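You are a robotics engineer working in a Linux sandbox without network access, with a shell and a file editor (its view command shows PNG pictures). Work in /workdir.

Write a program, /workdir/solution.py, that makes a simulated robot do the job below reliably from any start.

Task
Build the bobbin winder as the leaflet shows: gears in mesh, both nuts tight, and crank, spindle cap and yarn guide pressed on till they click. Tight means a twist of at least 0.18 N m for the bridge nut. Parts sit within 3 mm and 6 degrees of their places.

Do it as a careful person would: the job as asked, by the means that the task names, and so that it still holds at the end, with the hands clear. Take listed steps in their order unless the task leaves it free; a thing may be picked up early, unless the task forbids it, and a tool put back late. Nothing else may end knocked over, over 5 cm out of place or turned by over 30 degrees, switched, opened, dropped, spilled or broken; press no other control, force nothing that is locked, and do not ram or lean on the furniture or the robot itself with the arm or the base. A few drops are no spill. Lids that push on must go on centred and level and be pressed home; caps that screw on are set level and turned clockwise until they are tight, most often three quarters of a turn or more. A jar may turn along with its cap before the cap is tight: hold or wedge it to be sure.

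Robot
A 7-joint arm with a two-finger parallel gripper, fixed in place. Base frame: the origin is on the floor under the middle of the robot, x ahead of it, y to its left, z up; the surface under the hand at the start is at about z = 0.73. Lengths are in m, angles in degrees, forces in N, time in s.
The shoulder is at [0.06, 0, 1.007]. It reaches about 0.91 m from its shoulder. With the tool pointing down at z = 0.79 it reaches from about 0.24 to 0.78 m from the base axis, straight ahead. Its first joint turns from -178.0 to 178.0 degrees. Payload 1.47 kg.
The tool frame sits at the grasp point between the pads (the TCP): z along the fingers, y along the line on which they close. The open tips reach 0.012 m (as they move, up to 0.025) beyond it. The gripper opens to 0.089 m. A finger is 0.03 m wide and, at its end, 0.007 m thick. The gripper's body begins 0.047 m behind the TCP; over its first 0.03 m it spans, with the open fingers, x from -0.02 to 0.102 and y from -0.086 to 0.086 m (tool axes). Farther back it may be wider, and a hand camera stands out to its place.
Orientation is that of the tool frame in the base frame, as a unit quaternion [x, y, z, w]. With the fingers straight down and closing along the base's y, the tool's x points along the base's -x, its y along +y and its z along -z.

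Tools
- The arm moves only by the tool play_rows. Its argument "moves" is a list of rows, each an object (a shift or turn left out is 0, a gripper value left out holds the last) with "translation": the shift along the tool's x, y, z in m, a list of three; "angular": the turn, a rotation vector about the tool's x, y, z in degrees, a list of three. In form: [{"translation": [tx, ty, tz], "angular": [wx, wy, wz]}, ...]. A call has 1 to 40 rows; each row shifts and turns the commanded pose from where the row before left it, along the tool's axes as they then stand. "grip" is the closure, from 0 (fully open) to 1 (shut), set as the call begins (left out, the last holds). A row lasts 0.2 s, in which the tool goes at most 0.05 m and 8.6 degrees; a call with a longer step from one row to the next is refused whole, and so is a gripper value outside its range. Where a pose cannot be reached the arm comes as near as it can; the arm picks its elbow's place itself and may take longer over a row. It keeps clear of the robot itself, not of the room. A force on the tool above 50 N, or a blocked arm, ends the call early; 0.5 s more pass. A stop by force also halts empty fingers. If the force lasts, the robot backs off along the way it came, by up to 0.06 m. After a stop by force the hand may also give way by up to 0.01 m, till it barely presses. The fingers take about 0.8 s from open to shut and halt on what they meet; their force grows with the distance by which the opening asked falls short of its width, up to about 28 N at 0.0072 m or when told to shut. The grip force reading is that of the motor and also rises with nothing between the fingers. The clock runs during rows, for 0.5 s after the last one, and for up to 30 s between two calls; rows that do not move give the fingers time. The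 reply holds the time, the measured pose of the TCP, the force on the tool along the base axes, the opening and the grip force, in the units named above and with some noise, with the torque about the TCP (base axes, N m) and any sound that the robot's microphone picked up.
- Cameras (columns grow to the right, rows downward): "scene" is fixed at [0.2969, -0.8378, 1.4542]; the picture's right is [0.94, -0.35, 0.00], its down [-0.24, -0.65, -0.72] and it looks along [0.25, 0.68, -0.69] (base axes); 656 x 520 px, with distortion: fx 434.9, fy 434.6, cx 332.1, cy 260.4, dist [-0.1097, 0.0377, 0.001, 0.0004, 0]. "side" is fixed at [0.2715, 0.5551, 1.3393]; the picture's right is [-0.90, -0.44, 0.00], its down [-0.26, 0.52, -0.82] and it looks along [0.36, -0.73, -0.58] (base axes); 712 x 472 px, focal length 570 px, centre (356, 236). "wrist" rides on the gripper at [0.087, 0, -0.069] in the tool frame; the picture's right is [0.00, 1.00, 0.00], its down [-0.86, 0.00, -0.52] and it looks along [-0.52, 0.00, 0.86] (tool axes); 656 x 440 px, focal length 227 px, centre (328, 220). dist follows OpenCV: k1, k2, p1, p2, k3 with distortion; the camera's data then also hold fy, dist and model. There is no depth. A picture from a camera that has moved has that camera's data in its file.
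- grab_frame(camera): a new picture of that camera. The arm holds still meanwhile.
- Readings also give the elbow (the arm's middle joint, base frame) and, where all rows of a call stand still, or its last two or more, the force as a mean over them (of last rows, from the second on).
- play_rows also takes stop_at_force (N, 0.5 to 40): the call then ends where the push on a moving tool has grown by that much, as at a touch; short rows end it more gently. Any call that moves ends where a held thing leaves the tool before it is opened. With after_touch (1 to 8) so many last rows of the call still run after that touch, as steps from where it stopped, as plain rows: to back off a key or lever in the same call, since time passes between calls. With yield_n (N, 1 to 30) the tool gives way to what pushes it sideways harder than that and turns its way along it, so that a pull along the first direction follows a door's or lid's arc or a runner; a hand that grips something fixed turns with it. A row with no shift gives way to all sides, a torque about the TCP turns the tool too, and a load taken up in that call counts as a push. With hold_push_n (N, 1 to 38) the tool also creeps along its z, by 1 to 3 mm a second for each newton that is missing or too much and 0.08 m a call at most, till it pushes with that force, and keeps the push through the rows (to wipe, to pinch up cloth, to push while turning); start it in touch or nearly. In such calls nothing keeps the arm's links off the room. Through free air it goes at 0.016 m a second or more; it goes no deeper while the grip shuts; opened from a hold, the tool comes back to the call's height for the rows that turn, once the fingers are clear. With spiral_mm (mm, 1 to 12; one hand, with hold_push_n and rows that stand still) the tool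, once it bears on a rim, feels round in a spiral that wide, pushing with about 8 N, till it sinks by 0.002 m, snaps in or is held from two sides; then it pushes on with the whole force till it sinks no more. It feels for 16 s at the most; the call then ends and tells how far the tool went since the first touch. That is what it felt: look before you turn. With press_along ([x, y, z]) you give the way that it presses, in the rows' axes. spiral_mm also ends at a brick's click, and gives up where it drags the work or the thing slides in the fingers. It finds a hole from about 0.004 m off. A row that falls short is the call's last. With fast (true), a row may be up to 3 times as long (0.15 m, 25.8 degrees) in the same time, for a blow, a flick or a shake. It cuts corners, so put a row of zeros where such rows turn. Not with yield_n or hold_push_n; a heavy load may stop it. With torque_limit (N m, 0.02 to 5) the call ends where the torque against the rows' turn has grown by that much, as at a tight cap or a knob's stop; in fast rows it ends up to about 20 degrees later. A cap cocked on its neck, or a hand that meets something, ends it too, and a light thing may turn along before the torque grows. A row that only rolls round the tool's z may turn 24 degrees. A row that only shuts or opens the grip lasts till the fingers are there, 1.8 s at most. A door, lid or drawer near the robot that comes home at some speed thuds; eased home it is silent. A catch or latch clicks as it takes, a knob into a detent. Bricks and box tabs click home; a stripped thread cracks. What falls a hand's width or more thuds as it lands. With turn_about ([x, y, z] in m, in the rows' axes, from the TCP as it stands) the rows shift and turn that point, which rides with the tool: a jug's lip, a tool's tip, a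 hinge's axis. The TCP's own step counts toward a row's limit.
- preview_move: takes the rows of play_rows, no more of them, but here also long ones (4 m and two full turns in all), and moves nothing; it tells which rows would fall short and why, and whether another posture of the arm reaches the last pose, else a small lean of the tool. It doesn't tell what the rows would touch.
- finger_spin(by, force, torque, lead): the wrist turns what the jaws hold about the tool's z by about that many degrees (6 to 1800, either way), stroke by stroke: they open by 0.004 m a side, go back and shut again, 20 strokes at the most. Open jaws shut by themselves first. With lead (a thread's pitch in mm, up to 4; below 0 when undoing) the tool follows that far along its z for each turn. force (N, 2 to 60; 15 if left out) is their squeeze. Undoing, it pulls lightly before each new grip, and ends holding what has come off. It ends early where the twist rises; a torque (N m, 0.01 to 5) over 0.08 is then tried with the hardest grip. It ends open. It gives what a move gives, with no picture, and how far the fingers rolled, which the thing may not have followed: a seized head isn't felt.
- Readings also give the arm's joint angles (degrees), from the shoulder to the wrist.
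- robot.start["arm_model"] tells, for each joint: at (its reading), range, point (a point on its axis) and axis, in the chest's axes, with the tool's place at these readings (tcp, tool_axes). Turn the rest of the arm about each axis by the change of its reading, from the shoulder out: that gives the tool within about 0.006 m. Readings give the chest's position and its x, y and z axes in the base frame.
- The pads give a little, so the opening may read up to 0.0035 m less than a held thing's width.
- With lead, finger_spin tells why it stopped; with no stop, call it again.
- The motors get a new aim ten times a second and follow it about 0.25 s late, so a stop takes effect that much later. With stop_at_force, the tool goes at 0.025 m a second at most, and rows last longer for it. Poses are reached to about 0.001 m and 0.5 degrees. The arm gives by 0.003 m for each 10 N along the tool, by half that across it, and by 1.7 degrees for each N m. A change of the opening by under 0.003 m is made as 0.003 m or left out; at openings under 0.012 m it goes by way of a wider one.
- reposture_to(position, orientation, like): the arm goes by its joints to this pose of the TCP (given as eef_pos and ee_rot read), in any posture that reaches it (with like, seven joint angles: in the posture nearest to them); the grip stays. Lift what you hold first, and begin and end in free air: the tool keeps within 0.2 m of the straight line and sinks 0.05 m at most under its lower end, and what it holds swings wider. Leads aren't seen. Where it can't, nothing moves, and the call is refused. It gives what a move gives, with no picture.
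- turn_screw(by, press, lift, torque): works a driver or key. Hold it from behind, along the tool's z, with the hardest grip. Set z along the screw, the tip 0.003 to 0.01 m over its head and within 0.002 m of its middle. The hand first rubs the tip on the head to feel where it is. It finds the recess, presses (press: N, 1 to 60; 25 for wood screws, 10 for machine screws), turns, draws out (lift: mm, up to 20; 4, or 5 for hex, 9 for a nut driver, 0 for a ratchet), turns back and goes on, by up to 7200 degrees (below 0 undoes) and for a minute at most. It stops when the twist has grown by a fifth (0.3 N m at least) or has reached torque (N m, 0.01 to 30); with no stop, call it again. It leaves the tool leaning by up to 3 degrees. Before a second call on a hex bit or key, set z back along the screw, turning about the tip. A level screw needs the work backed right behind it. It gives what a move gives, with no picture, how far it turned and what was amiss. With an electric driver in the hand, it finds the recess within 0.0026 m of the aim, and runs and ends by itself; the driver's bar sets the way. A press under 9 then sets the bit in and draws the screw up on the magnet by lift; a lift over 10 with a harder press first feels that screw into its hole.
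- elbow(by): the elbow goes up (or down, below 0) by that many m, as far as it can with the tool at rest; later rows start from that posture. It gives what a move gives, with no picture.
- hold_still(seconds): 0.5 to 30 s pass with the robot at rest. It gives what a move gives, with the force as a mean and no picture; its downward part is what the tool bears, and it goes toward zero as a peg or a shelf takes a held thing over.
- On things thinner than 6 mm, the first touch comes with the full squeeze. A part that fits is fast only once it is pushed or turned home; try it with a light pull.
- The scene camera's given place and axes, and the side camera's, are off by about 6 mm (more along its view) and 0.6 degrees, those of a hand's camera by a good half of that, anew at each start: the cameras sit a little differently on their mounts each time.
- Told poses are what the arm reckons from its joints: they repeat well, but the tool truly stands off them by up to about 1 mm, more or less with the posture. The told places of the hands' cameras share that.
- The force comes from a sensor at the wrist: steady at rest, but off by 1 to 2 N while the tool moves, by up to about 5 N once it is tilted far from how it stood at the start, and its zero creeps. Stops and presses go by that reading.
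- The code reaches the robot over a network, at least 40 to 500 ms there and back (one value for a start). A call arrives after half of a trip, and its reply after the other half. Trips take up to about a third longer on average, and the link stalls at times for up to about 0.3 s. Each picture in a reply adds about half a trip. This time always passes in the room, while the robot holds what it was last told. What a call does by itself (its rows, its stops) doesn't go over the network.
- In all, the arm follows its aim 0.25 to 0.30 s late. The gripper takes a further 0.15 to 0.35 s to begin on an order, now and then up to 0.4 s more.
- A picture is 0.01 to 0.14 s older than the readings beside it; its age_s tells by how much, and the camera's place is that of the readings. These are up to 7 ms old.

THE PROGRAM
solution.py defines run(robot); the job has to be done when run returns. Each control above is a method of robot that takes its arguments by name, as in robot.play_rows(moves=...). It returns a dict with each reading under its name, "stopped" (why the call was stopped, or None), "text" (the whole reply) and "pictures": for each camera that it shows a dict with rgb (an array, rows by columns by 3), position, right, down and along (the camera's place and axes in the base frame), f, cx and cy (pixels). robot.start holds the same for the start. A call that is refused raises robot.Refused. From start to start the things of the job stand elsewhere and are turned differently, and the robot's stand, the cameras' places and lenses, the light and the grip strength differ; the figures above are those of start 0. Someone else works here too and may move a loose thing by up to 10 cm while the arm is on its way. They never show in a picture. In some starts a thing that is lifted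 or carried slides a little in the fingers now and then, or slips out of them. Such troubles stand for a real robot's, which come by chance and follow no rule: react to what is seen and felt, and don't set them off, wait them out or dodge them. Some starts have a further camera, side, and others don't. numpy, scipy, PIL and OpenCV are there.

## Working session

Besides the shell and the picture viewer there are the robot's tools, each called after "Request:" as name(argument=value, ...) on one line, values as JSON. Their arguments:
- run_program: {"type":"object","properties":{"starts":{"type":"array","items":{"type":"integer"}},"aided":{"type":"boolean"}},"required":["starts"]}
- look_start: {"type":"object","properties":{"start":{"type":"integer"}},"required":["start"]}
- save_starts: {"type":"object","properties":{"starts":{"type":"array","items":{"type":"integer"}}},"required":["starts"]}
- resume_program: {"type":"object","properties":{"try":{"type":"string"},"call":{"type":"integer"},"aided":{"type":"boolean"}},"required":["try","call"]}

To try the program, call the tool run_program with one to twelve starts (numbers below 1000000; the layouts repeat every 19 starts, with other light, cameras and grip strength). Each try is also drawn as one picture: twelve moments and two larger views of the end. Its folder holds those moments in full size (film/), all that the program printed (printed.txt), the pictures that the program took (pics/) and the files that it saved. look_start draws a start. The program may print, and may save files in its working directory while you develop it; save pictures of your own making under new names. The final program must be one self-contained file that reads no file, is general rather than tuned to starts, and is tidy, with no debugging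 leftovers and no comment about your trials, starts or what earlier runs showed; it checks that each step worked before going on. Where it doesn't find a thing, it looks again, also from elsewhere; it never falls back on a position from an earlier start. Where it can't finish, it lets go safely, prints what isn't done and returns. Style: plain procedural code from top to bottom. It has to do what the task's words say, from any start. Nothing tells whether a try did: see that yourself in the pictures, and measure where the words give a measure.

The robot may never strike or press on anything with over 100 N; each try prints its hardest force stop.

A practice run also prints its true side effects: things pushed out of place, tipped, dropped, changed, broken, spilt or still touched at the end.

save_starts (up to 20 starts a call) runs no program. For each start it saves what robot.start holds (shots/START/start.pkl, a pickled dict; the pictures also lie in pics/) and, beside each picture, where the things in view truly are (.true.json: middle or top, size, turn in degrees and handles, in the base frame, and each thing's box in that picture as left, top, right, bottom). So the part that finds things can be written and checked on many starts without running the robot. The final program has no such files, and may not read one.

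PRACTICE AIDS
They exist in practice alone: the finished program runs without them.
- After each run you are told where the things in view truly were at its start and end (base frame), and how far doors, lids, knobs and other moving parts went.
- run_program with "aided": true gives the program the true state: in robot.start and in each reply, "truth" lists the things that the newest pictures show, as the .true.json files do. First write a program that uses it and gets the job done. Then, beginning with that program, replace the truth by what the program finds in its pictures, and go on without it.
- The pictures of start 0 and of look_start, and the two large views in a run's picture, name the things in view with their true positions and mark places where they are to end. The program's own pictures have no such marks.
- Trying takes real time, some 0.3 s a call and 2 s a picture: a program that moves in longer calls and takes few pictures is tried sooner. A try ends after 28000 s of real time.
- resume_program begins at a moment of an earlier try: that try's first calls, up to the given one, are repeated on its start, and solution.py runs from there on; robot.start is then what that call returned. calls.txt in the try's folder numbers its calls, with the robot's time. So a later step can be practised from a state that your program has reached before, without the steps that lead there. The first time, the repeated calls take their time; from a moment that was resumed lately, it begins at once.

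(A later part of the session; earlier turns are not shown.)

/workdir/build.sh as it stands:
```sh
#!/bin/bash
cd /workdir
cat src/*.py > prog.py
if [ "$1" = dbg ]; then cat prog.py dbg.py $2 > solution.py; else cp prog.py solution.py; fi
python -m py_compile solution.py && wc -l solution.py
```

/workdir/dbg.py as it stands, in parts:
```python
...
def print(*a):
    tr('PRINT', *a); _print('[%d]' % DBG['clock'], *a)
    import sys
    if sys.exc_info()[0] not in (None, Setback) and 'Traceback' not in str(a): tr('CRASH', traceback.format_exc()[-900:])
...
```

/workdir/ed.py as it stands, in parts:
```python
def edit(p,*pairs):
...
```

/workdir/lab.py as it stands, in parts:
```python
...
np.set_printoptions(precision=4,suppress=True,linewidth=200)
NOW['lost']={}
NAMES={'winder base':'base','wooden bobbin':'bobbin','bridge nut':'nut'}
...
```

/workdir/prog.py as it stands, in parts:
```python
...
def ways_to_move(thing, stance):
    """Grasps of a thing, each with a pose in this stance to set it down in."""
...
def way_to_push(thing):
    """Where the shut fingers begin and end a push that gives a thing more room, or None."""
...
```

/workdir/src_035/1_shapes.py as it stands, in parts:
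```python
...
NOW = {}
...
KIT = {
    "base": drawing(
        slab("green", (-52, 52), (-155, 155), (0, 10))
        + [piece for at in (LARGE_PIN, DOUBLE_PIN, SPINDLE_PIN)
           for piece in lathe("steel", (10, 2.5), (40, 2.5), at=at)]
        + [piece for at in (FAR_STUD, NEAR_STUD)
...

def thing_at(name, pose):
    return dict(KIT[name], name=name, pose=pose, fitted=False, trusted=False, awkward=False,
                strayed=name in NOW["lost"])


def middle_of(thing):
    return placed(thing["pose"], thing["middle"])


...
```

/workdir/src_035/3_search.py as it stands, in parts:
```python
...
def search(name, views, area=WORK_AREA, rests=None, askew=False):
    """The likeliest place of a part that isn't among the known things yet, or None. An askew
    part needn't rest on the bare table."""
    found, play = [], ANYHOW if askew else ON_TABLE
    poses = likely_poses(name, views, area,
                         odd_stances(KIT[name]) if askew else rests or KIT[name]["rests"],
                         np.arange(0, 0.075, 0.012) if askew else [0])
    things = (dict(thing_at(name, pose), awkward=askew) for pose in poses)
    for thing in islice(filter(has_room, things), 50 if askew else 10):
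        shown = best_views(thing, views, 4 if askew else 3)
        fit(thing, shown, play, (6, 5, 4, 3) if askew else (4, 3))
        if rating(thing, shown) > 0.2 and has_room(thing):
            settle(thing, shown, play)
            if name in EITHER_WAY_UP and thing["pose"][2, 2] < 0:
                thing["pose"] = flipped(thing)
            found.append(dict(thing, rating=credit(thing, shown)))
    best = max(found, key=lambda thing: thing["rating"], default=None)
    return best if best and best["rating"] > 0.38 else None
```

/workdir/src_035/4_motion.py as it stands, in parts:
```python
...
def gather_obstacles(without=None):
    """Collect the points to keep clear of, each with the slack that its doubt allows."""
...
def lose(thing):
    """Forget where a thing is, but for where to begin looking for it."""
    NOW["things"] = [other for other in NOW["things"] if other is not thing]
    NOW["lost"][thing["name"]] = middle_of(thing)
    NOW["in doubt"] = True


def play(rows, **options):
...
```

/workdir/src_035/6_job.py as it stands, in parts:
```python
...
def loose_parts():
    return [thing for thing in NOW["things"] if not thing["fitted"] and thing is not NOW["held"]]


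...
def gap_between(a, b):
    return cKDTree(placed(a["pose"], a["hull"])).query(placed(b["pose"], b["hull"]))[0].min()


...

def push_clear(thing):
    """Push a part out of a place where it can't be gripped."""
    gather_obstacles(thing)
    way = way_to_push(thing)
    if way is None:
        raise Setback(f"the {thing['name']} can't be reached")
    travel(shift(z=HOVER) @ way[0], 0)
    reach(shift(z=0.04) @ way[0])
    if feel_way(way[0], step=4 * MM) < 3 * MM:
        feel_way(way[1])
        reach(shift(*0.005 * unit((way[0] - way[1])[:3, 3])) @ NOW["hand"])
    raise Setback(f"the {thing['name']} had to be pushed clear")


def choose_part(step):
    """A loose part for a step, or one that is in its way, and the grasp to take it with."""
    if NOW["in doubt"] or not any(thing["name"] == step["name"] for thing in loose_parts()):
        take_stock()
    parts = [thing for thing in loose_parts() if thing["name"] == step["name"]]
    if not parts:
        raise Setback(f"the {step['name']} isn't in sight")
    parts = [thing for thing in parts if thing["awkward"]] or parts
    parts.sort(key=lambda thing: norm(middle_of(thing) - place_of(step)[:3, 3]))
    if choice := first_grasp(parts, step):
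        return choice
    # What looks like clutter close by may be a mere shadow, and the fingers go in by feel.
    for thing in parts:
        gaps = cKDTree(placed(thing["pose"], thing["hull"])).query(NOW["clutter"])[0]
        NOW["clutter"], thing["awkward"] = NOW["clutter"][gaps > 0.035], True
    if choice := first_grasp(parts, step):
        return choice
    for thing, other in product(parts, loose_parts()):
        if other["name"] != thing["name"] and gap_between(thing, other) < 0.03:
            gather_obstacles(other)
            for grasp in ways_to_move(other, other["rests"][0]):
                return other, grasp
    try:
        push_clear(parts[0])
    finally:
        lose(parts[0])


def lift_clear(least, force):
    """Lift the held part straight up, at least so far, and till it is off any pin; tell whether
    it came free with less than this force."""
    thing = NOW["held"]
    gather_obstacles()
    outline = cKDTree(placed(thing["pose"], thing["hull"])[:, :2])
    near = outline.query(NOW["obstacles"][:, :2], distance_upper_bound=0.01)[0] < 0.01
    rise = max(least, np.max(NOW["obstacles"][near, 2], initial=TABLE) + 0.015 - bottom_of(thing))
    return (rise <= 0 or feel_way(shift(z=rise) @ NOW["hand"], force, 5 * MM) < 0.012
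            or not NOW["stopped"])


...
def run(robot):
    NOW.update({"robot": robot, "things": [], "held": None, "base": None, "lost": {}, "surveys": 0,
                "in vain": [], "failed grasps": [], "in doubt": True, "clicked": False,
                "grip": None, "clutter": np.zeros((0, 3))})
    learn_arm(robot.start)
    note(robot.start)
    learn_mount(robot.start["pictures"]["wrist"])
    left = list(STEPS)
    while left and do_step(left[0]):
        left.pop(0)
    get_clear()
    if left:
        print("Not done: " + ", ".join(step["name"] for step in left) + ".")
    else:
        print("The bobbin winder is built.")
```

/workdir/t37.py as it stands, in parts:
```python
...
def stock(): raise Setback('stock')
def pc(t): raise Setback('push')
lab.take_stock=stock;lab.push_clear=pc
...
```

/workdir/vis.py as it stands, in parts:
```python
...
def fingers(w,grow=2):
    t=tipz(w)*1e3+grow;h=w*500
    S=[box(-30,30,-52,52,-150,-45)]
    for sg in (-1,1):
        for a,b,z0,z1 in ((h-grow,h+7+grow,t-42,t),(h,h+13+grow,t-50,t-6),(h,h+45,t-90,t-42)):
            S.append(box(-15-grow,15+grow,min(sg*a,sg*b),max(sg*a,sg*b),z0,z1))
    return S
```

```bash
cd /workdir && export OMP_NUM_THREADS=1 OPENBLAS_NUM_THREADS=1 && cat > /tmp/e4.py <<'E'
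from ed import edit
edit('src/1_shapes.py',
'''def thing_at(name, pose):
    return dict(KIT[name], name=name, pose=pose, fitted=False, trusted=False, awkward=False,
                strayed=name in NOW["lost"])
''','''def rests_of(name):
    """How a part may rest; it can only be upside down if it was lost from the fingers."""
    return [rest for rest in KIT[name]["rests"] if rest[2, 2] > -0.99 or name in NOW["dropped"]]


def thing_at(name, pose):
    return dict(KIT[name], name=name, pose=pose, rests=rests_of(name), fitted=False, trusted=False,
                awkward=False, shifted=False, strayed=name in NOW["lost"])
''')
edit('src/3_search.py','rests or KIT[name]["rests"],','rests or rests_of(name),')
edit('src/4_motion.py',
'''    NOW["lost"][thing["name"]] = middle_of(thing)
''','''    NOW["lost"][thing["name"]] = middle_of(thing)
    if "in hand" in thing:
        NOW["dropped"].add(thing["name"])
''')
edit('src/6_job.py',
'''def push_clear(thing):
    """Push a part out of a place where it can't be gripped."""
    gather_obstacles(thing)
    way = way_to_push(thing)
''','''def push_clear(thing, way):
    """Push a part out of a place where it can't be gripped."""
''',
('''    for thing, other in product(parts, loose_parts()):
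''','''def lift_clear('''),
'''    thing = parts[0]
    gather_obstacles(thing)
    way = way_to_push(thing)
    # Where no push is to be had, a slanting hand may need room for some way round the part.
    for other in sorted(loose_parts(), key=lambda other: gap_between(thing, other)):
        if (other["name"] != thing["name"] and not other["shifted"]
                and gap_between(thing, other) < (0.03 if way else 0.1)):
            gather_obstacles(other)
            for grasp in ways_to_move(other, other["rests"][0]):
                other["shifted"] = True
                return other, grasp
    try:
        push_clear(thing, way)
    finally:
        lose(thing)


''',
'''                "grip": None, "clutter": np.zeros((0, 3))})''',
'''                "dropped": set(), "grip": None, "clutter": np.zeros((0, 3))})''')
E
PYTHONPATH=. python /tmp/e4.py && sed -i "s/^NOW\['lost'\]={}/NOW['lost']={};NOW['dropped']=set()/" lab.py && sed -i "s/def pc(t):/def pc(t,w):/" t37.py t26.py && diff -r src_035 src; (python t37.py 115 116; python t37.py 110 111) > /tmp/a.txt 2>&1 & (python t37.py 124 125; python t37.py 52 53) > /tmp/b.txt 2>&1; wait; cat /tmp/a.txt /tmp/b.txt
```

```text
diff -r src_035/1_shapes.py src/1_shapes.py
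279a280,284
> def rests_of(name):
>     """How a part may rest; it can only be upside down if it was lost from the fingers."""
>     return [rest for rest in KIT[name]["rests"] if rest[2, 2] > -0.99 or name in NOW["dropped"]]
> 
> 
281,282c286,287
<     return dict(KIT[name], name=name, pose=pose, fitted=False, trusted=False, awkward=False,
<                 strayed=name in NOW["lost"])
---
>     return dict(KIT[name], name=name, pose=pose, rests=rests_of(name), fitted=False, trusted=False,
>                 awkward=False, shifted=False, strayed=name in NOW["lost"])
diff -r src_035/3_search.py src/3_search.py
288c288
<                          odd_stances(KIT[name]) if askew else rests or KIT[name]["rests"],
---
>                          odd_stances(KIT[name]) if askew else rests or rests_of(name),
diff -r src_035/4_motion.py src/4_motion.py
142a143,144
>     if "in hand" in thing:
>         NOW["dropped"].add(thing["name"])
diff -r src_035/6_job.py src/6_job.py
193c193
< def push_clear(thing):
---
> def push_clear(thing, way):
195,196d194
<     gather_obstacles(thing)
<     way = way_to_push(thing)
224,225c222,228
<     for thing, other in product(parts, loose_parts()):
<         if other["name"] != thing["name"] and gap_between(thing, other) < 0.03:
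---
>     thing = parts[0]
>     gather_obstacles(thing)
>     way = way_to_push(thing)
>     # Where no push is to be had, a slanting hand may need room for some way round the part.
>     for other in sorted(loose_parts(), key=lambda other: gap_between(thing, other)):
>         if (other["name"] != thing["name"] and not other["shifted"]
>                 and gap_between(thing, other) < (0.03 if way else 0.1)):
227a231
>                 other["shifted"] = True
230c234
<         push_clear(parts[0])
---
>         push_clear(thing, way)
232c236
<         lose(parts[0])
---
>         lose(thing)
607c611
<                 "grip": None, "clutter": np.zeros((0, 3))})
---
>                 "dropped": set(), "grip": None, "clutter": np.zeros((0, 3))})
115 L0 hops 4 bobbin nut! 146s
110 L0 hops 7 bobbin crank! 75s
124 L12 hops 6 bobbin nut! 267s
52 L4 hops 5 bobbin drive collar! 178s
```

```bash
cd /workdir && cat > exp_aside.py <<'E'

# ---- experiment: make believe that a part can't be gripped till neighbours are moved
FORCE = {'double gear': 2, 'nut': 3, 'tension disc': 1}
_first_grasp, _way_to_push, _choose = first_grasp, way_to_push, choose_part
def choose_part(step):
    global first_grasp, way_to_push
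    if FORCE.get(step['name']) and not NOW['in doubt']:
        FORCE[step['name']] -= 1
        first_grasp, way_to_push = (lambda *a: None), (lambda *a: None)
        try:
            t, g = _choose(step)
            print('moves', t['name'], 'for', step['name'])
            return t, g
        except Setback:
            FORCE[step['name']] = 0
            raise
        finally:
            first_grasp, way_to_push = _first_grasp, _way_to_push
    return _choose(step)
E
./build.sh && python lint.py | grep -v shadows; ./build.sh dbg exp_aside.py
```

```text
2005 solution.py
unused top ['run']
snap_to_edges unused {'mark'}
long []
2105 solution.py
```

Request:
run_program(starts=[114,118,130,131,132,135], aided=true)

```text
start 114: the program ran to its end; ended at 1880 s after 1038 calls; force stops 0; side effects: none; picture: runs/038_start114/film.png
truly, at the start (base frame, m): spindle gear middle [0.881, 0.115, 0.8], turned -85.0 degrees; double gear middle [0.657, 0.035, 0.748], turned 17.0 degrees; large gear middle [0.547, 0.18, 0.77], turned -1.0 degrees; spacer middle [0.743, -0.128, 0.749], turned 8.0 degrees; spacer middle [0.452, -0.125, 0.749], turned -8.0 degrees; bridge middle [0.677, -0.188, 0.735], turned 85.0 degrees; drive collar middle [0.614, -0.414, 0.736], turned -91.0 degrees; wooden bobbin middle [0.548, -0.513, 0.763], turned 70.0 degrees; tension disc middle [0.43, -0.558, 0.734], turned 52.0 degrees; tension weight middle [0.496, -0.396, 0.739], turned 40.0 degrees; bridge nut middle [0.424, -0.194, 0.736], turned 1.0 degrees; bridge nut middle [0.368, -0.32, 0.736], turned -118.0 degrees; crank middle [0.382, -0.426, 0.741], turned 22.0 degrees; spindle cap middle [0.56, -0.459, 0.739], turned -166.0 degrees; yarn guide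 middle [0.639, -0.496, 0.738], turned 14.0 degrees; winder base middle [0.563, -0.19, 0.766], turned -90.0 degrees
truly, at the end (base frame, m): spindle gear middle [0.562, -0.23, 0.81], turned -84.0 degrees; double gear middle [0.562, -0.178, 0.758], turned -22.0 degrees; large gear middle [0.561, -0.118, 0.778], turned -31.0 degrees; spacer middle [0.563, -0.272, 0.759], turned 129.0 degrees; spacer middle [0.56, -0.055, 0.759], turned 98.0 degrees; bridge middle [0.561, -0.163, 0.783], turned -90.0 degrees; drive collar middle [0.562, -0.231, 0.798], turned -92.0 degrees; wooden bobbin middle [0.562, -0.23, 0.837], turned 82.0 degrees; tension disc middle [0.535, -0.32, 0.774], turned -22.0 degrees; tension weight middle [0.534, -0.32, 0.788], turned 54.0 degrees; bridge nut middle [0.56, -0.055, 0.794], turned 18.0 degrees; bridge nut middle [0.562, -0.272, 0.794], turned -129.0 degrees; crank middle [0.561, -0.138, 0.826], turned -90.0 degrees; spindle cap middle [0.562, -0.23, 0.88], turned -153.0 degrees; yarn guide middle [0.59, -0.32, 0.775], turned -107.0 degrees; winder base middle [0.561, -0.19, 0.766], turned -90.0 degrees
[53] moves bridge for double gear
[116] moves large gear for double gear
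[461] Beginning again: the spacer needed a second look.
[554] Beginning again: the nut can't be reached.
[604] One view is left out: the arm refused a move (it found no way there; nothing moved).
[685] One view is left out: the arm refused a move (it found no way there; nothing moved).
[749] Beginning again: the nut needed a second look.
[1284] Beginning again: something is no longer where it was.
[1652] Beginning again: the tension disc can't be reached.
[1806] Beginning again: the yarn guide needed a second look.
[1879] The bobbin winder is built.

start 118: the program ran to its end; ended at 2019 s after 949 calls; force stops 0; side effects: none; picture: runs/038_start118/film.png
truly, at the start (base frame, m): spindle gear middle [0.515, 0.126, 0.8], turned 55.0 degrees; double gear middle [0.663, 0.055, 0.748], turned 24.0 degrees; large gear middle [0.338, 0.094, 0.768], turned 24.0 degrees; spacer middle [0.772, 0.056, 0.749], turned -17.0 degrees; spacer middle [0.683, 0.247, 0.749], turned -13.0 degrees; bridge middle [0.732, -0.139, 0.735], turned -97.0 degrees; drive collar middle [0.419, -0.548, 0.736], turned -107.0 degrees; wooden bobbin middle [0.635, -0.577, 0.763], turned -110.0 degrees; tension disc middle [0.773, -0.438, 0.734], turned 133.0 degrees; tension weight middle [0.35, -0.522, 0.739], turned 52.0 degrees; bridge nut middle [0.414, -0.125, 0.736], turned -134.0 degrees; bridge nut middle [0.589, -0.679, 0.736], turned 161.0 degrees; crank middle [0.531, -0.417, 0.741], turned 22.0 degrees; spindle cap middle [0.317, -0.339, 0.739], turned 150.0 degrees; yarn guide middle [0.71, -0.326, 0.738], turned 50.0 degrees; winder base middle [0.563, -0.19, 0.766], turned -90.0 degrees
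truly, at the end (base frame, m): spindle gear middle [0.563, -0.23, 0.81], turned -3.0 degrees; double gear middle [0.563, -0.178, 0.758], turned 10.0 degrees; large gear middle [0.563, -0.118, 0.778], turned -23.0 degrees; spacer middle [0.563, -0.271, 0.759], turned -17.0 degrees; spacer middle [0.563, -0.055, 0.759], turned -113.0 degrees; bridge middle [0.563, -0.164, 0.783], turned -90.0 degrees; drive collar middle [0.419, -0.548, 0.736], turned -107.0 degrees; wooden bobbin middle [0.635, -0.577, 0.763], turned -110.0 degrees; tension disc middle [0.773, -0.438, 0.734], turned 133.0 degrees; tension weight middle [0.35, -0.522, 0.739], turned 52.0 degrees; bridge nut middle [0.563, -0.055, 0.794], turned -85.0 degrees; bridge nut middle [0.538, -0.289, 0.746], turned 126.0 degrees; crank middle [0.456, -0.411, 0.741], turned 45.0 degrees; spindle cap middle [0.317, -0.339, 0.739], turned 150.0 degrees; yarn guide middle [0.71, -0.326, 0.738], turned 50.0 degrees; winder base middle [0.563, -0.19, 0.766], turned -90.0 degrees
[60] moves spacer for double gear
[123] Beginning again: the double gear can't be reached.
[288] Beginning again: the large gear slipped out of the fingers.
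[528] Beginning again: the nut can't be reached.
[705] One view is left out: the arm refused a move (it found no way there; nothing moved).
[927] Beginning again: the nut slipped out of the fingers.
[1053] Beginning again: the nut can't be reached.
[1148] Beginning again: the nut can't be reached.
[1239] Beginning again: the nut can't be reached.
[1330] Beginning again: the nut can't be reached.
[1421] Beginning again: the nut can't be reached.
[1517] Beginning again: the nut can't be reached.
[1606] Beginning again: the nut can't be reached.
[1702] Beginning again: the nut can't be reached.
[1794] Beginning again: the nut can't be reached.
[1884] Beginning again: the nut can't be reached.
[1980] Beginning again: the nut can't be reached.
[2018] Not done: nut, crank, drive collar, bobbin, spindle cap, tension disc, yarn guide, tension weight.

start 130: the program ran to its end; ended at 1731 s after 981 calls; force stops 0; side effects: none; picture: runs/038_start130/film.png
truly, at the start (base frame, m): spindle gear middle [0.653, 0.303, 0.8], turned 1.0 degrees; double gear middle [0.623, 0.227, 0.748], turned -179.0 degrees; large gear middle [0.488, 0.289, 0.768], turned -16.0 degrees; spacer middle [0.718, 0.174, 0.749], turned -142.0 degrees; spacer middle [0.658, 0.357, 0.749], turned 24.0 degrees; bridge middle [0.652, -0.013, 0.735], turned -89.0 degrees; drive collar middle [0.509, -0.392, 0.736], turned -132.0 degrees; wooden bobbin middle [0.782, -0.445, 0.763], turned 104.0 degrees; tension disc middle [0.759, -0.262, 0.734], turned -157.0 degrees; tension weight middle [0.52, -0.302, 0.739], turned 74.0 degrees; bridge nut middle [0.648, -0.324, 0.736], turned 84.0 degrees; bridge nut middle [0.345, -0.394, 0.736], turned 65.0 degrees; crank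 middle [0.396, -0.153, 0.741], turned 130.0 degrees; spindle cap middle [0.495, -0.252, 0.739], turned 87.0 degrees; yarn guide middle [0.742, -0.065, 0.738], turned 132.0 degrees; winder base middle [0.563, 0.01, 0.766], turned -90.0 degrees
truly, at the end (base frame, m): spindle gear middle [0.563, -0.03, 0.81], turned -43.0 degrees; double gear middle [0.563, 0.022, 0.758], turned 156.0 degrees; large gear middle [0.563, 0.082, 0.778], turned -42.0 degrees; spacer middle [0.563, -0.072, 0.759], turned -97.0 degrees; bridge middle [0.562, 0.036, 0.783], turned -90.0 degrees; drive collar middle [0.563, -0.031, 0.798], turned -80.0 degrees; wooden bobbin middle [0.564, -0.03, 0.837], turned 148.0 degrees; tension disc middle [0.535, -0.12, 0.774], turned -82.0 degrees; tension weight middle [0.535, -0.12, 0.788], turned 149.0 degrees; bridge nut middle [0.563, 0.145, 0.794], turned 147.0 degrees; bridge nut middle [0.563, -0.072, 0.794], turned 55.0 degrees; crank middle [0.563, 0.062, 0.826], turned -90.0 degrees; spindle cap middle [0.563, -0.03, 0.88], turned 111.0 degrees; yarn guide middle [0.591, -0.12, 0.775], turned 41.0 degrees; winder base middle [0.563, 0.01, 0.766], turned -90.0 degrees; bobbin winder leaflet middle [0.877, 0.01, 0.863], turned -90.0 degrees
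[52] moves spindle gear for double gear
[116] moves spacer for double gear
[466] moves tension disc for nut
[501] Beginning again: the nut can't be reached.
[1466] moves tension weight for tension disc
[1572] One view is left out: the arm refused a move (it found no way there; nothing moved).
[1674] Beginning again: the yarn guide needed a second look.
[1731] The bobbin winder is built.

start 131: the program ran to its end; ended at 1759 s after 1002 calls; force stops 0; side effects: none; picture: runs/038_start131/film.png
truly, at the start (base frame, m): spindle gear middle [0.748, 0.38, 0.8], turned 7.0 degrees; double gear middle [0.644, 0.413, 0.748], turned 101.0 degrees; large gear middle [0.414, 0.11, 0.768], turned -79.0 degrees; spacer middle [0.511, 0.227, 0.749], turned 159.0 degrees; spacer middle [0.587, 0.302, 0.749], turned 84.0 degrees; bridge middle [0.668, 0.001, 0.735], turned -94.0 degrees; drive collar middle [0.423, -0.151, 0.736], turned -175.0 degrees; wooden bobbin middle [0.446, -0.029, 0.763], turned -172.0 degrees; tension disc middle [0.393, -0.266, 0.734], turned 53.0 degrees; tension weight middle [0.651, -0.28, 0.739], turned 64.0 degrees; bridge nut middle [0.707, -0.262, 0.736], turned -47.0 degrees; bridge nut middle [0.79, -0.33, 0.736], turned -70.0 degrees; crank middle [0.726, -0.195, 0.741], turned 95.0 degrees; spindle cap middle [0.599, -0.195, 0.739], turned 128.0 degrees; yarn guide middle [0.576, -0.274, 0.738], turned -20.0 degrees; locking pin middle [0.496, 0.503, 0.758], turned -90.0 degrees
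truly, at the end (base frame, m): spindle gear middle [0.563, -0.03, 0.81], turned -101.0 degrees; double gear middle [0.562, 0.022, 0.758], turned 83.0 degrees; large gear middle [0.563, 0.082, 0.778], turned -87.0 degrees; spacer middle [0.563, 0.146, 0.759], turned -144.0 degrees; spacer middle [0.562, -0.072, 0.759], turned 114.0 degrees; bridge middle [0.563, 0.037, 0.783], turned -90.0 degrees; drive collar middle [0.562, -0.031, 0.798], turned -100.0 degrees; wooden bobbin middle [0.562, -0.031, 0.837], turned -157.0 degrees; tension disc middle [0.534, -0.12, 0.774], turned 158.0 degrees; tension weight middle [0.534, -0.12, 0.788], turned 140.0 degrees; bridge nut middle [0.562, -0.072, 0.794], turned -73.0 degrees; bridge nut middle [0.563, 0.145, 0.794], turned 23.0 degrees; crank middle [0.563, 0.062, 0.826], turned -89.0 degrees; spindle cap middle [0.563, -0.03, 0.88], turned 174.0 degrees; yarn guide middle [0.59, -0.12, 0.775], turned -64.0 degrees; winder base middle [0.562, 0.01, 0.766], turned -90.0 degrees
[55] moves spindle gear for double gear
[121] moves spacer for double gear
[433] Beginning again: something is no longer where it was.
[531] moves crank for nut
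[567] moves tension weight for nut
[598] Beginning again: the nut can't be reached.
[1528] Beginning again: the tension disc can't be reached.
[1578] One view is left out: the arm refused a move (it found no way there; nothing moved).
[1683] Beginning again: the yarn guide needed a second look.
[1758] The bobbin winder is built.

start 132: the program ran to its end; ended at 1990 s after 1155 calls; force stops 0; side effects: none; picture: runs/038_start132/film.png
truly, at the start (base frame, m): spindle gear middle [0.529, 0.341, 0.8], turned -65.0 degrees; double gear middle [0.285, 0.246, 0.748], turned -25.0 degrees; large gear middle [0.684, 0.411, 0.769], turned 31.0 degrees; spacer middle [0.388, 0.236, 0.749], turned -99.0 degrees; spacer middle [0.647, 0.301, 0.749], turned 2.0 degrees; bridge middle [0.689, 0.129, 0.735], turned -104.0 degrees; drive collar middle [0.827, -0.209, 0.736], turned -109.0 degrees; wooden bobbin middle [0.607, -0.349, 0.763], turned 59.0 degrees; tension disc middle [0.679, -0.26, 0.734], turned 6.0 degrees; tension weight middle [0.612, -0.257, 0.739], turned -24.0 degrees; bridge nut middle [0.527, -0.29, 0.736], turned 177.0 degrees; bridge nut middle [0.587, -0.193, 0.736], turned -126.0 degrees; crank middle [0.505, -0.385, 0.741], turned 10.0 degrees; spindle cap middle [0.398, -0.177, 0.739], turned -13.0 degrees; yarn guide middle [0.509, -0.168, 0.738], turned -116.0 degrees; winder base middle [0.563, 0.06, 0.766], turned -90.0 degrees
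truly, at the end (base frame, m): spindle gear middle [0.563, 0.02, 0.81], turned -112.0 degrees; double gear middle [0.563, 0.072, 0.758], turned -59.0 degrees; large gear middle [0.563, 0.132, 0.778], turned 10.0 degrees; spacer middle [0.563, -0.022, 0.759], turned -69.0 degrees; spacer middle [0.563, 0.195, 0.759], turned -118.0 degrees; bridge middle [0.563, 0.086, 0.783], turned -90.0 degrees; drive collar middle [0.563, 0.02, 0.798], turned -158.0 degrees; wooden bobbin middle [0.563, 0.02, 0.837], turned 90.0 degrees; tension disc middle [0.535, -0.07, 0.774], turned 97.0 degrees; tension weight middle [0.535, -0.07, 0.788], turned 36.0 degrees; bridge nut middle [0.563, -0.022, 0.794], turned 150.0 degrees; bridge nut middle [0.563, 0.195, 0.794], turned -100.0 degrees; crank middle [0.563, 0.112, 0.826], turned -91.0 degrees; spindle cap middle [0.563, 0.02, 0.88], turned 16.0 degrees; yarn guide middle [0.591, -0.07, 0.775], turned -49.0 degrees; winder base middle [0.563, 0.06, 0.766], turned -90.0 degrees
[52] moves spacer for double gear
[106] Beginning again: the double gear can't be reached.
[178] Beginning again: the double gear slipped out of the fingers.
[278] Beginning again: the spindle gear slipped out of the fingers.
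[435] Beginning again: the large gear slipped out of the fingers.
[645] moves yarn guide for nut
[680] moves tension weight for nut
[714] moves tension disc for nut
[854] Beginning again: the nut can't be taken the right way.
[1767] Beginning again: the tension disc can't be reached.
[1925] Beginning again: the yarn guide needed a second look.
[1989] The bobbin winder is built.

start 135: the program ran to its end; ended at 2072 s after 1236 calls; force stops 0; side effects: none; picture: runs/038_start135/film.png
truly, at the start (base frame, m): spindle gear middle [0.391, 0.195, 0.8], turned -68.0 degrees; double gear middle [0.559, 0.312, 0.748], turned -75.0 degrees; large gear middle [0.354, 0.096, 0.768], turned -8.0 degrees; spacer middle [0.554, 0.204, 0.749], turned 141.0 degrees; spacer middle [0.612, 0.23, 0.749], turned 20.0 degrees; bridge middle [0.697, -0.028, 0.735], turned 76.0 degrees; drive collar middle [0.813, -0.325, 0.736], turned 161.0 degrees; wooden bobbin middle [0.666, -0.469, 0.763], turned -177.0 degrees; tension disc middle [0.624, -0.208, 0.734], turned -99.0 degrees; tension weight middle [0.686, -0.317, 0.739], turned 117.0 degrees; bridge nut middle [0.576, -0.368, 0.736], turned 176.0 degrees; bridge nut middle [0.442, -0.216, 0.736], turned -64.0 degrees; crank middle [0.447, -0.013, 0.741], turned 112.0 degrees; spindle cap middle [0.503, -0.358, 0.739], turned -129.0 degrees; yarn guide middle [0.515, -0.195, 0.738], turned -8.0 degrees; winder base middle [0.563, 0.01, 0.766], turned -90.0 degrees
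truly, at the end (base frame, m): spindle gear middle [0.562, -0.031, 0.81], turned -104.0 degrees; double gear middle [0.562, 0.022, 0.758], turned -121.0 degrees; large gear middle [0.562, 0.082, 0.778], turned -20.0 degrees; spacer middle [0.563, 0.144, 0.759], turned -174.0 degrees; spacer middle [0.561, -0.072, 0.759], turned -169.0 degrees; bridge middle [0.562, 0.036, 0.783], turned -90.0 degrees; drive collar middle [0.562, -0.031, 0.798], turned -51.0 degrees; wooden bobbin middle [0.562, -0.031, 0.837], turned -177.0 degrees; tension disc middle [0.533, -0.12, 0.774], turned -69.0 degrees; tension weight middle [0.533, -0.12, 0.788], turned 132.0 degrees; bridge nut middle [0.561, -0.072, 0.794], turned 60.0 degrees; bridge nut middle [0.563, 0.145, 0.794], turned -68.0 degrees; crank middle [0.563, 0.062, 0.826], turned -89.0 degrees; spindle cap middle [0.562, -0.031, 0.88], turned -87.0 degrees; yarn guide middle [0.589, -0.12, 0.775], turned -117.0 degrees; winder base middle [0.562, 0.01, 0.766], turned -90.0 degrees
[50] moves spacer for double gear
[99] Beginning again: the spacer slipped out of the fingers.
[154] moves spacer for double gear
[210] Beginning again: something lies where the double gear was to be set down.
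[369] Beginning again: the large gear slipped out of the fingers.
[547] Beginning again: the spacer slipped out of the fingers.
[728] moves yarn guide for nut
[758] Beginning again: the nut can't be reached.
[806] One view is left out: the arm refused a move (it found no way there; nothing moved).
[1736] moves tension weight for tension disc
[1836] One view is left out: the arm refused a move (it found no way there; nothing moved).
[1915] Beginning again: the tension disc needed a second look.
[2008] Beginning again: the yarn guide needed a second look.
[2071] The bobbin winder is built.
```

```bash
cd /workdir && ./build.sh && python lint.py | grep -v shadows; wc -l solution.py; md5sum solution.py; diff -r src src_035; cat build.sh
```

```text
2005 solution.py
unused top ['run']
snap_to_edges unused {'mark'}
long []
2005 solution.py
e373b688820cb50ee1f1a88a090c1d78  solution.py
diff -r src/1_shapes.py src_035/1_shapes.py
280,284d279
< def rests_of(name):
<     """How a part may rest; it can only be upside down if it was lost from the fingers."""
<     return [rest for rest in KIT[name]["rests"] if rest[2, 2] > -0.99 or name in NOW["dropped"]]
< 
< 
286,287c281,282
<     return dict(KIT[name], name=name, pose=pose, rests=rests_of(name), fitted=False, trusted=False,
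<                 awkward=False, shifted=False, strayed=name in NOW["lost"])
---
>     return dict(KIT[name], name=name, pose=pose, fitted=False, trusted=False, awkward=False,
>                 strayed=name in NOW["lost"])
diff -r src/3_search.py src_035/3_search.py
288c288
<                          odd_stances(KIT[name]) if askew else rests or rests_of(name),
---
>                          odd_stances(KIT[name]) if askew else rests or KIT[name]["rests"],
diff -r src/4_motion.py src_035/4_motion.py
143,144d142
<     if "in hand" in thing:
<         NOW["dropped"].add(thing["name"])
diff -r src/6_job.py src_035/6_job.py
193c193
< def push_clear(thing, way):
---
> def push_clear(thing):
194a195,196
>     gather_obstacles(thing)
>     way = way_to_push(thing)
222,228c224,225
<     thing = parts[0]
<     gather_obstacles(thing)
<     way = way_to_push(thing)
<     # Where no push is to be had, a slanting hand may need room for some way round the part.
<     for other in sorted(loose_parts(), key=lambda other: gap_between(thing, other)):
<         if (other["name"] != thing["name"] and not other["shifted"]
<                 and gap_between(thing, other) < (0.03 if way else 0.1)):
---
>     for thing, other in product(parts, loose_parts()):
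>         if other["name"] != thing["name"] and gap_between(thing, other) < 0.03:
231d227
<                 other["shifted"] = True
234c230
<         push_clear(thing, way)
---
>         push_clear(parts[0])
236c232
<         lose(thing)
---
>         lose(parts[0])
611c607
<                 "dropped": set(), "grip": None, "clutter": np.zeros((0, 3))})
---
>                 "grip": None, "clutter": np.zeros((0, 3))})
#!/bin/bash
cd /workdir
cat src/*.py > prog.py
if [ "$1" = dbg ]; then cat prog.py dbg.py $2 > solution.py; else cp prog.py solution.py; fi
python -m py_compile solution.py && wc -l solution.py
```

```bash
cd /workdir; ls; ls runs | tail -30
```

```text
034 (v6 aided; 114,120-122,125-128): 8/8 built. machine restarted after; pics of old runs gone
035 = exp_nut.py (measure nut twist vs angle)
035: nuts left at ~0.25 Nm (0.18 reached 3-9 deg earlier). OK
036 = CLEAN v6 (src_035) unaided 130-137
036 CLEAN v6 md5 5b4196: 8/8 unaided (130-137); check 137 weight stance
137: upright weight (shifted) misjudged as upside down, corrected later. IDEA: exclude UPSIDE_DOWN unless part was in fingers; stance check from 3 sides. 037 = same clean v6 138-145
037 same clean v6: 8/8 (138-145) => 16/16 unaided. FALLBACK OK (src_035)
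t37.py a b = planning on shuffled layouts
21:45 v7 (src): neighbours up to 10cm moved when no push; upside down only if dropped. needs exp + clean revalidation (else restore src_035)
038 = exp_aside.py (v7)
__pycache__
build.sh
cal.pkl
dbg.py
dev.py
ed.py
exp.py
exp_aside.py
exp_crank.py
exp_drop.py
exp_guide.py
exp_nut.py
exp_survey.py
g_base.pkl
g_base.py
g_parts.py
geo.py
kin.py
lab.py
layouts.pkl
lib0.py
lib1.py
lint.py
mover.py
pics
prog.py
rs.sh
runs
shots
solution.py
src
src_019
src_024
src_027
src_029
src_031
src_035
start0
t.py
t10.py
t11.py
t12.py
t13.py
t14.py
t15.py
t16.py
t17.py
t18.py
t19.py
t2.py
t20.py
t21.py
t22.py
t23.py
t24.py
t25.py
t26.py
t27.py
t28.py
t29.py
t3.py
t30.py
t31.py
t32.py
t33.py
t34.py
t35.py
t36.py
t37.py
t38.py
t39.py
t4.py
t5.py
t6.py
t7.py
t8.py
t9.py
tv.sh
v
vis.py
034_start125
034_start126
034_start127
034_start128
035_start114
035_start120
035_start121
035_start126
036_start130
036_start131
036_start132
036_start133
036_start134
036_start135
036_start136
036_start137
037_start138
037_start139
037_start140
037_start141
037_start142
037_start143
037_start144
037_start145
038_start114
038_start118
038_start130
038_start131
038_start132
038_start135
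```

```bash
cd /workdir && cp -r src src_038; free -m; df -h . | tail -1
```

```text
               total        used        free      shared  buff/cache   available
Mem:            3984         303        3744          13         122        3681
Swap:              0           0           0
/dev/vda        252G  3.7G   78G   5% /
```

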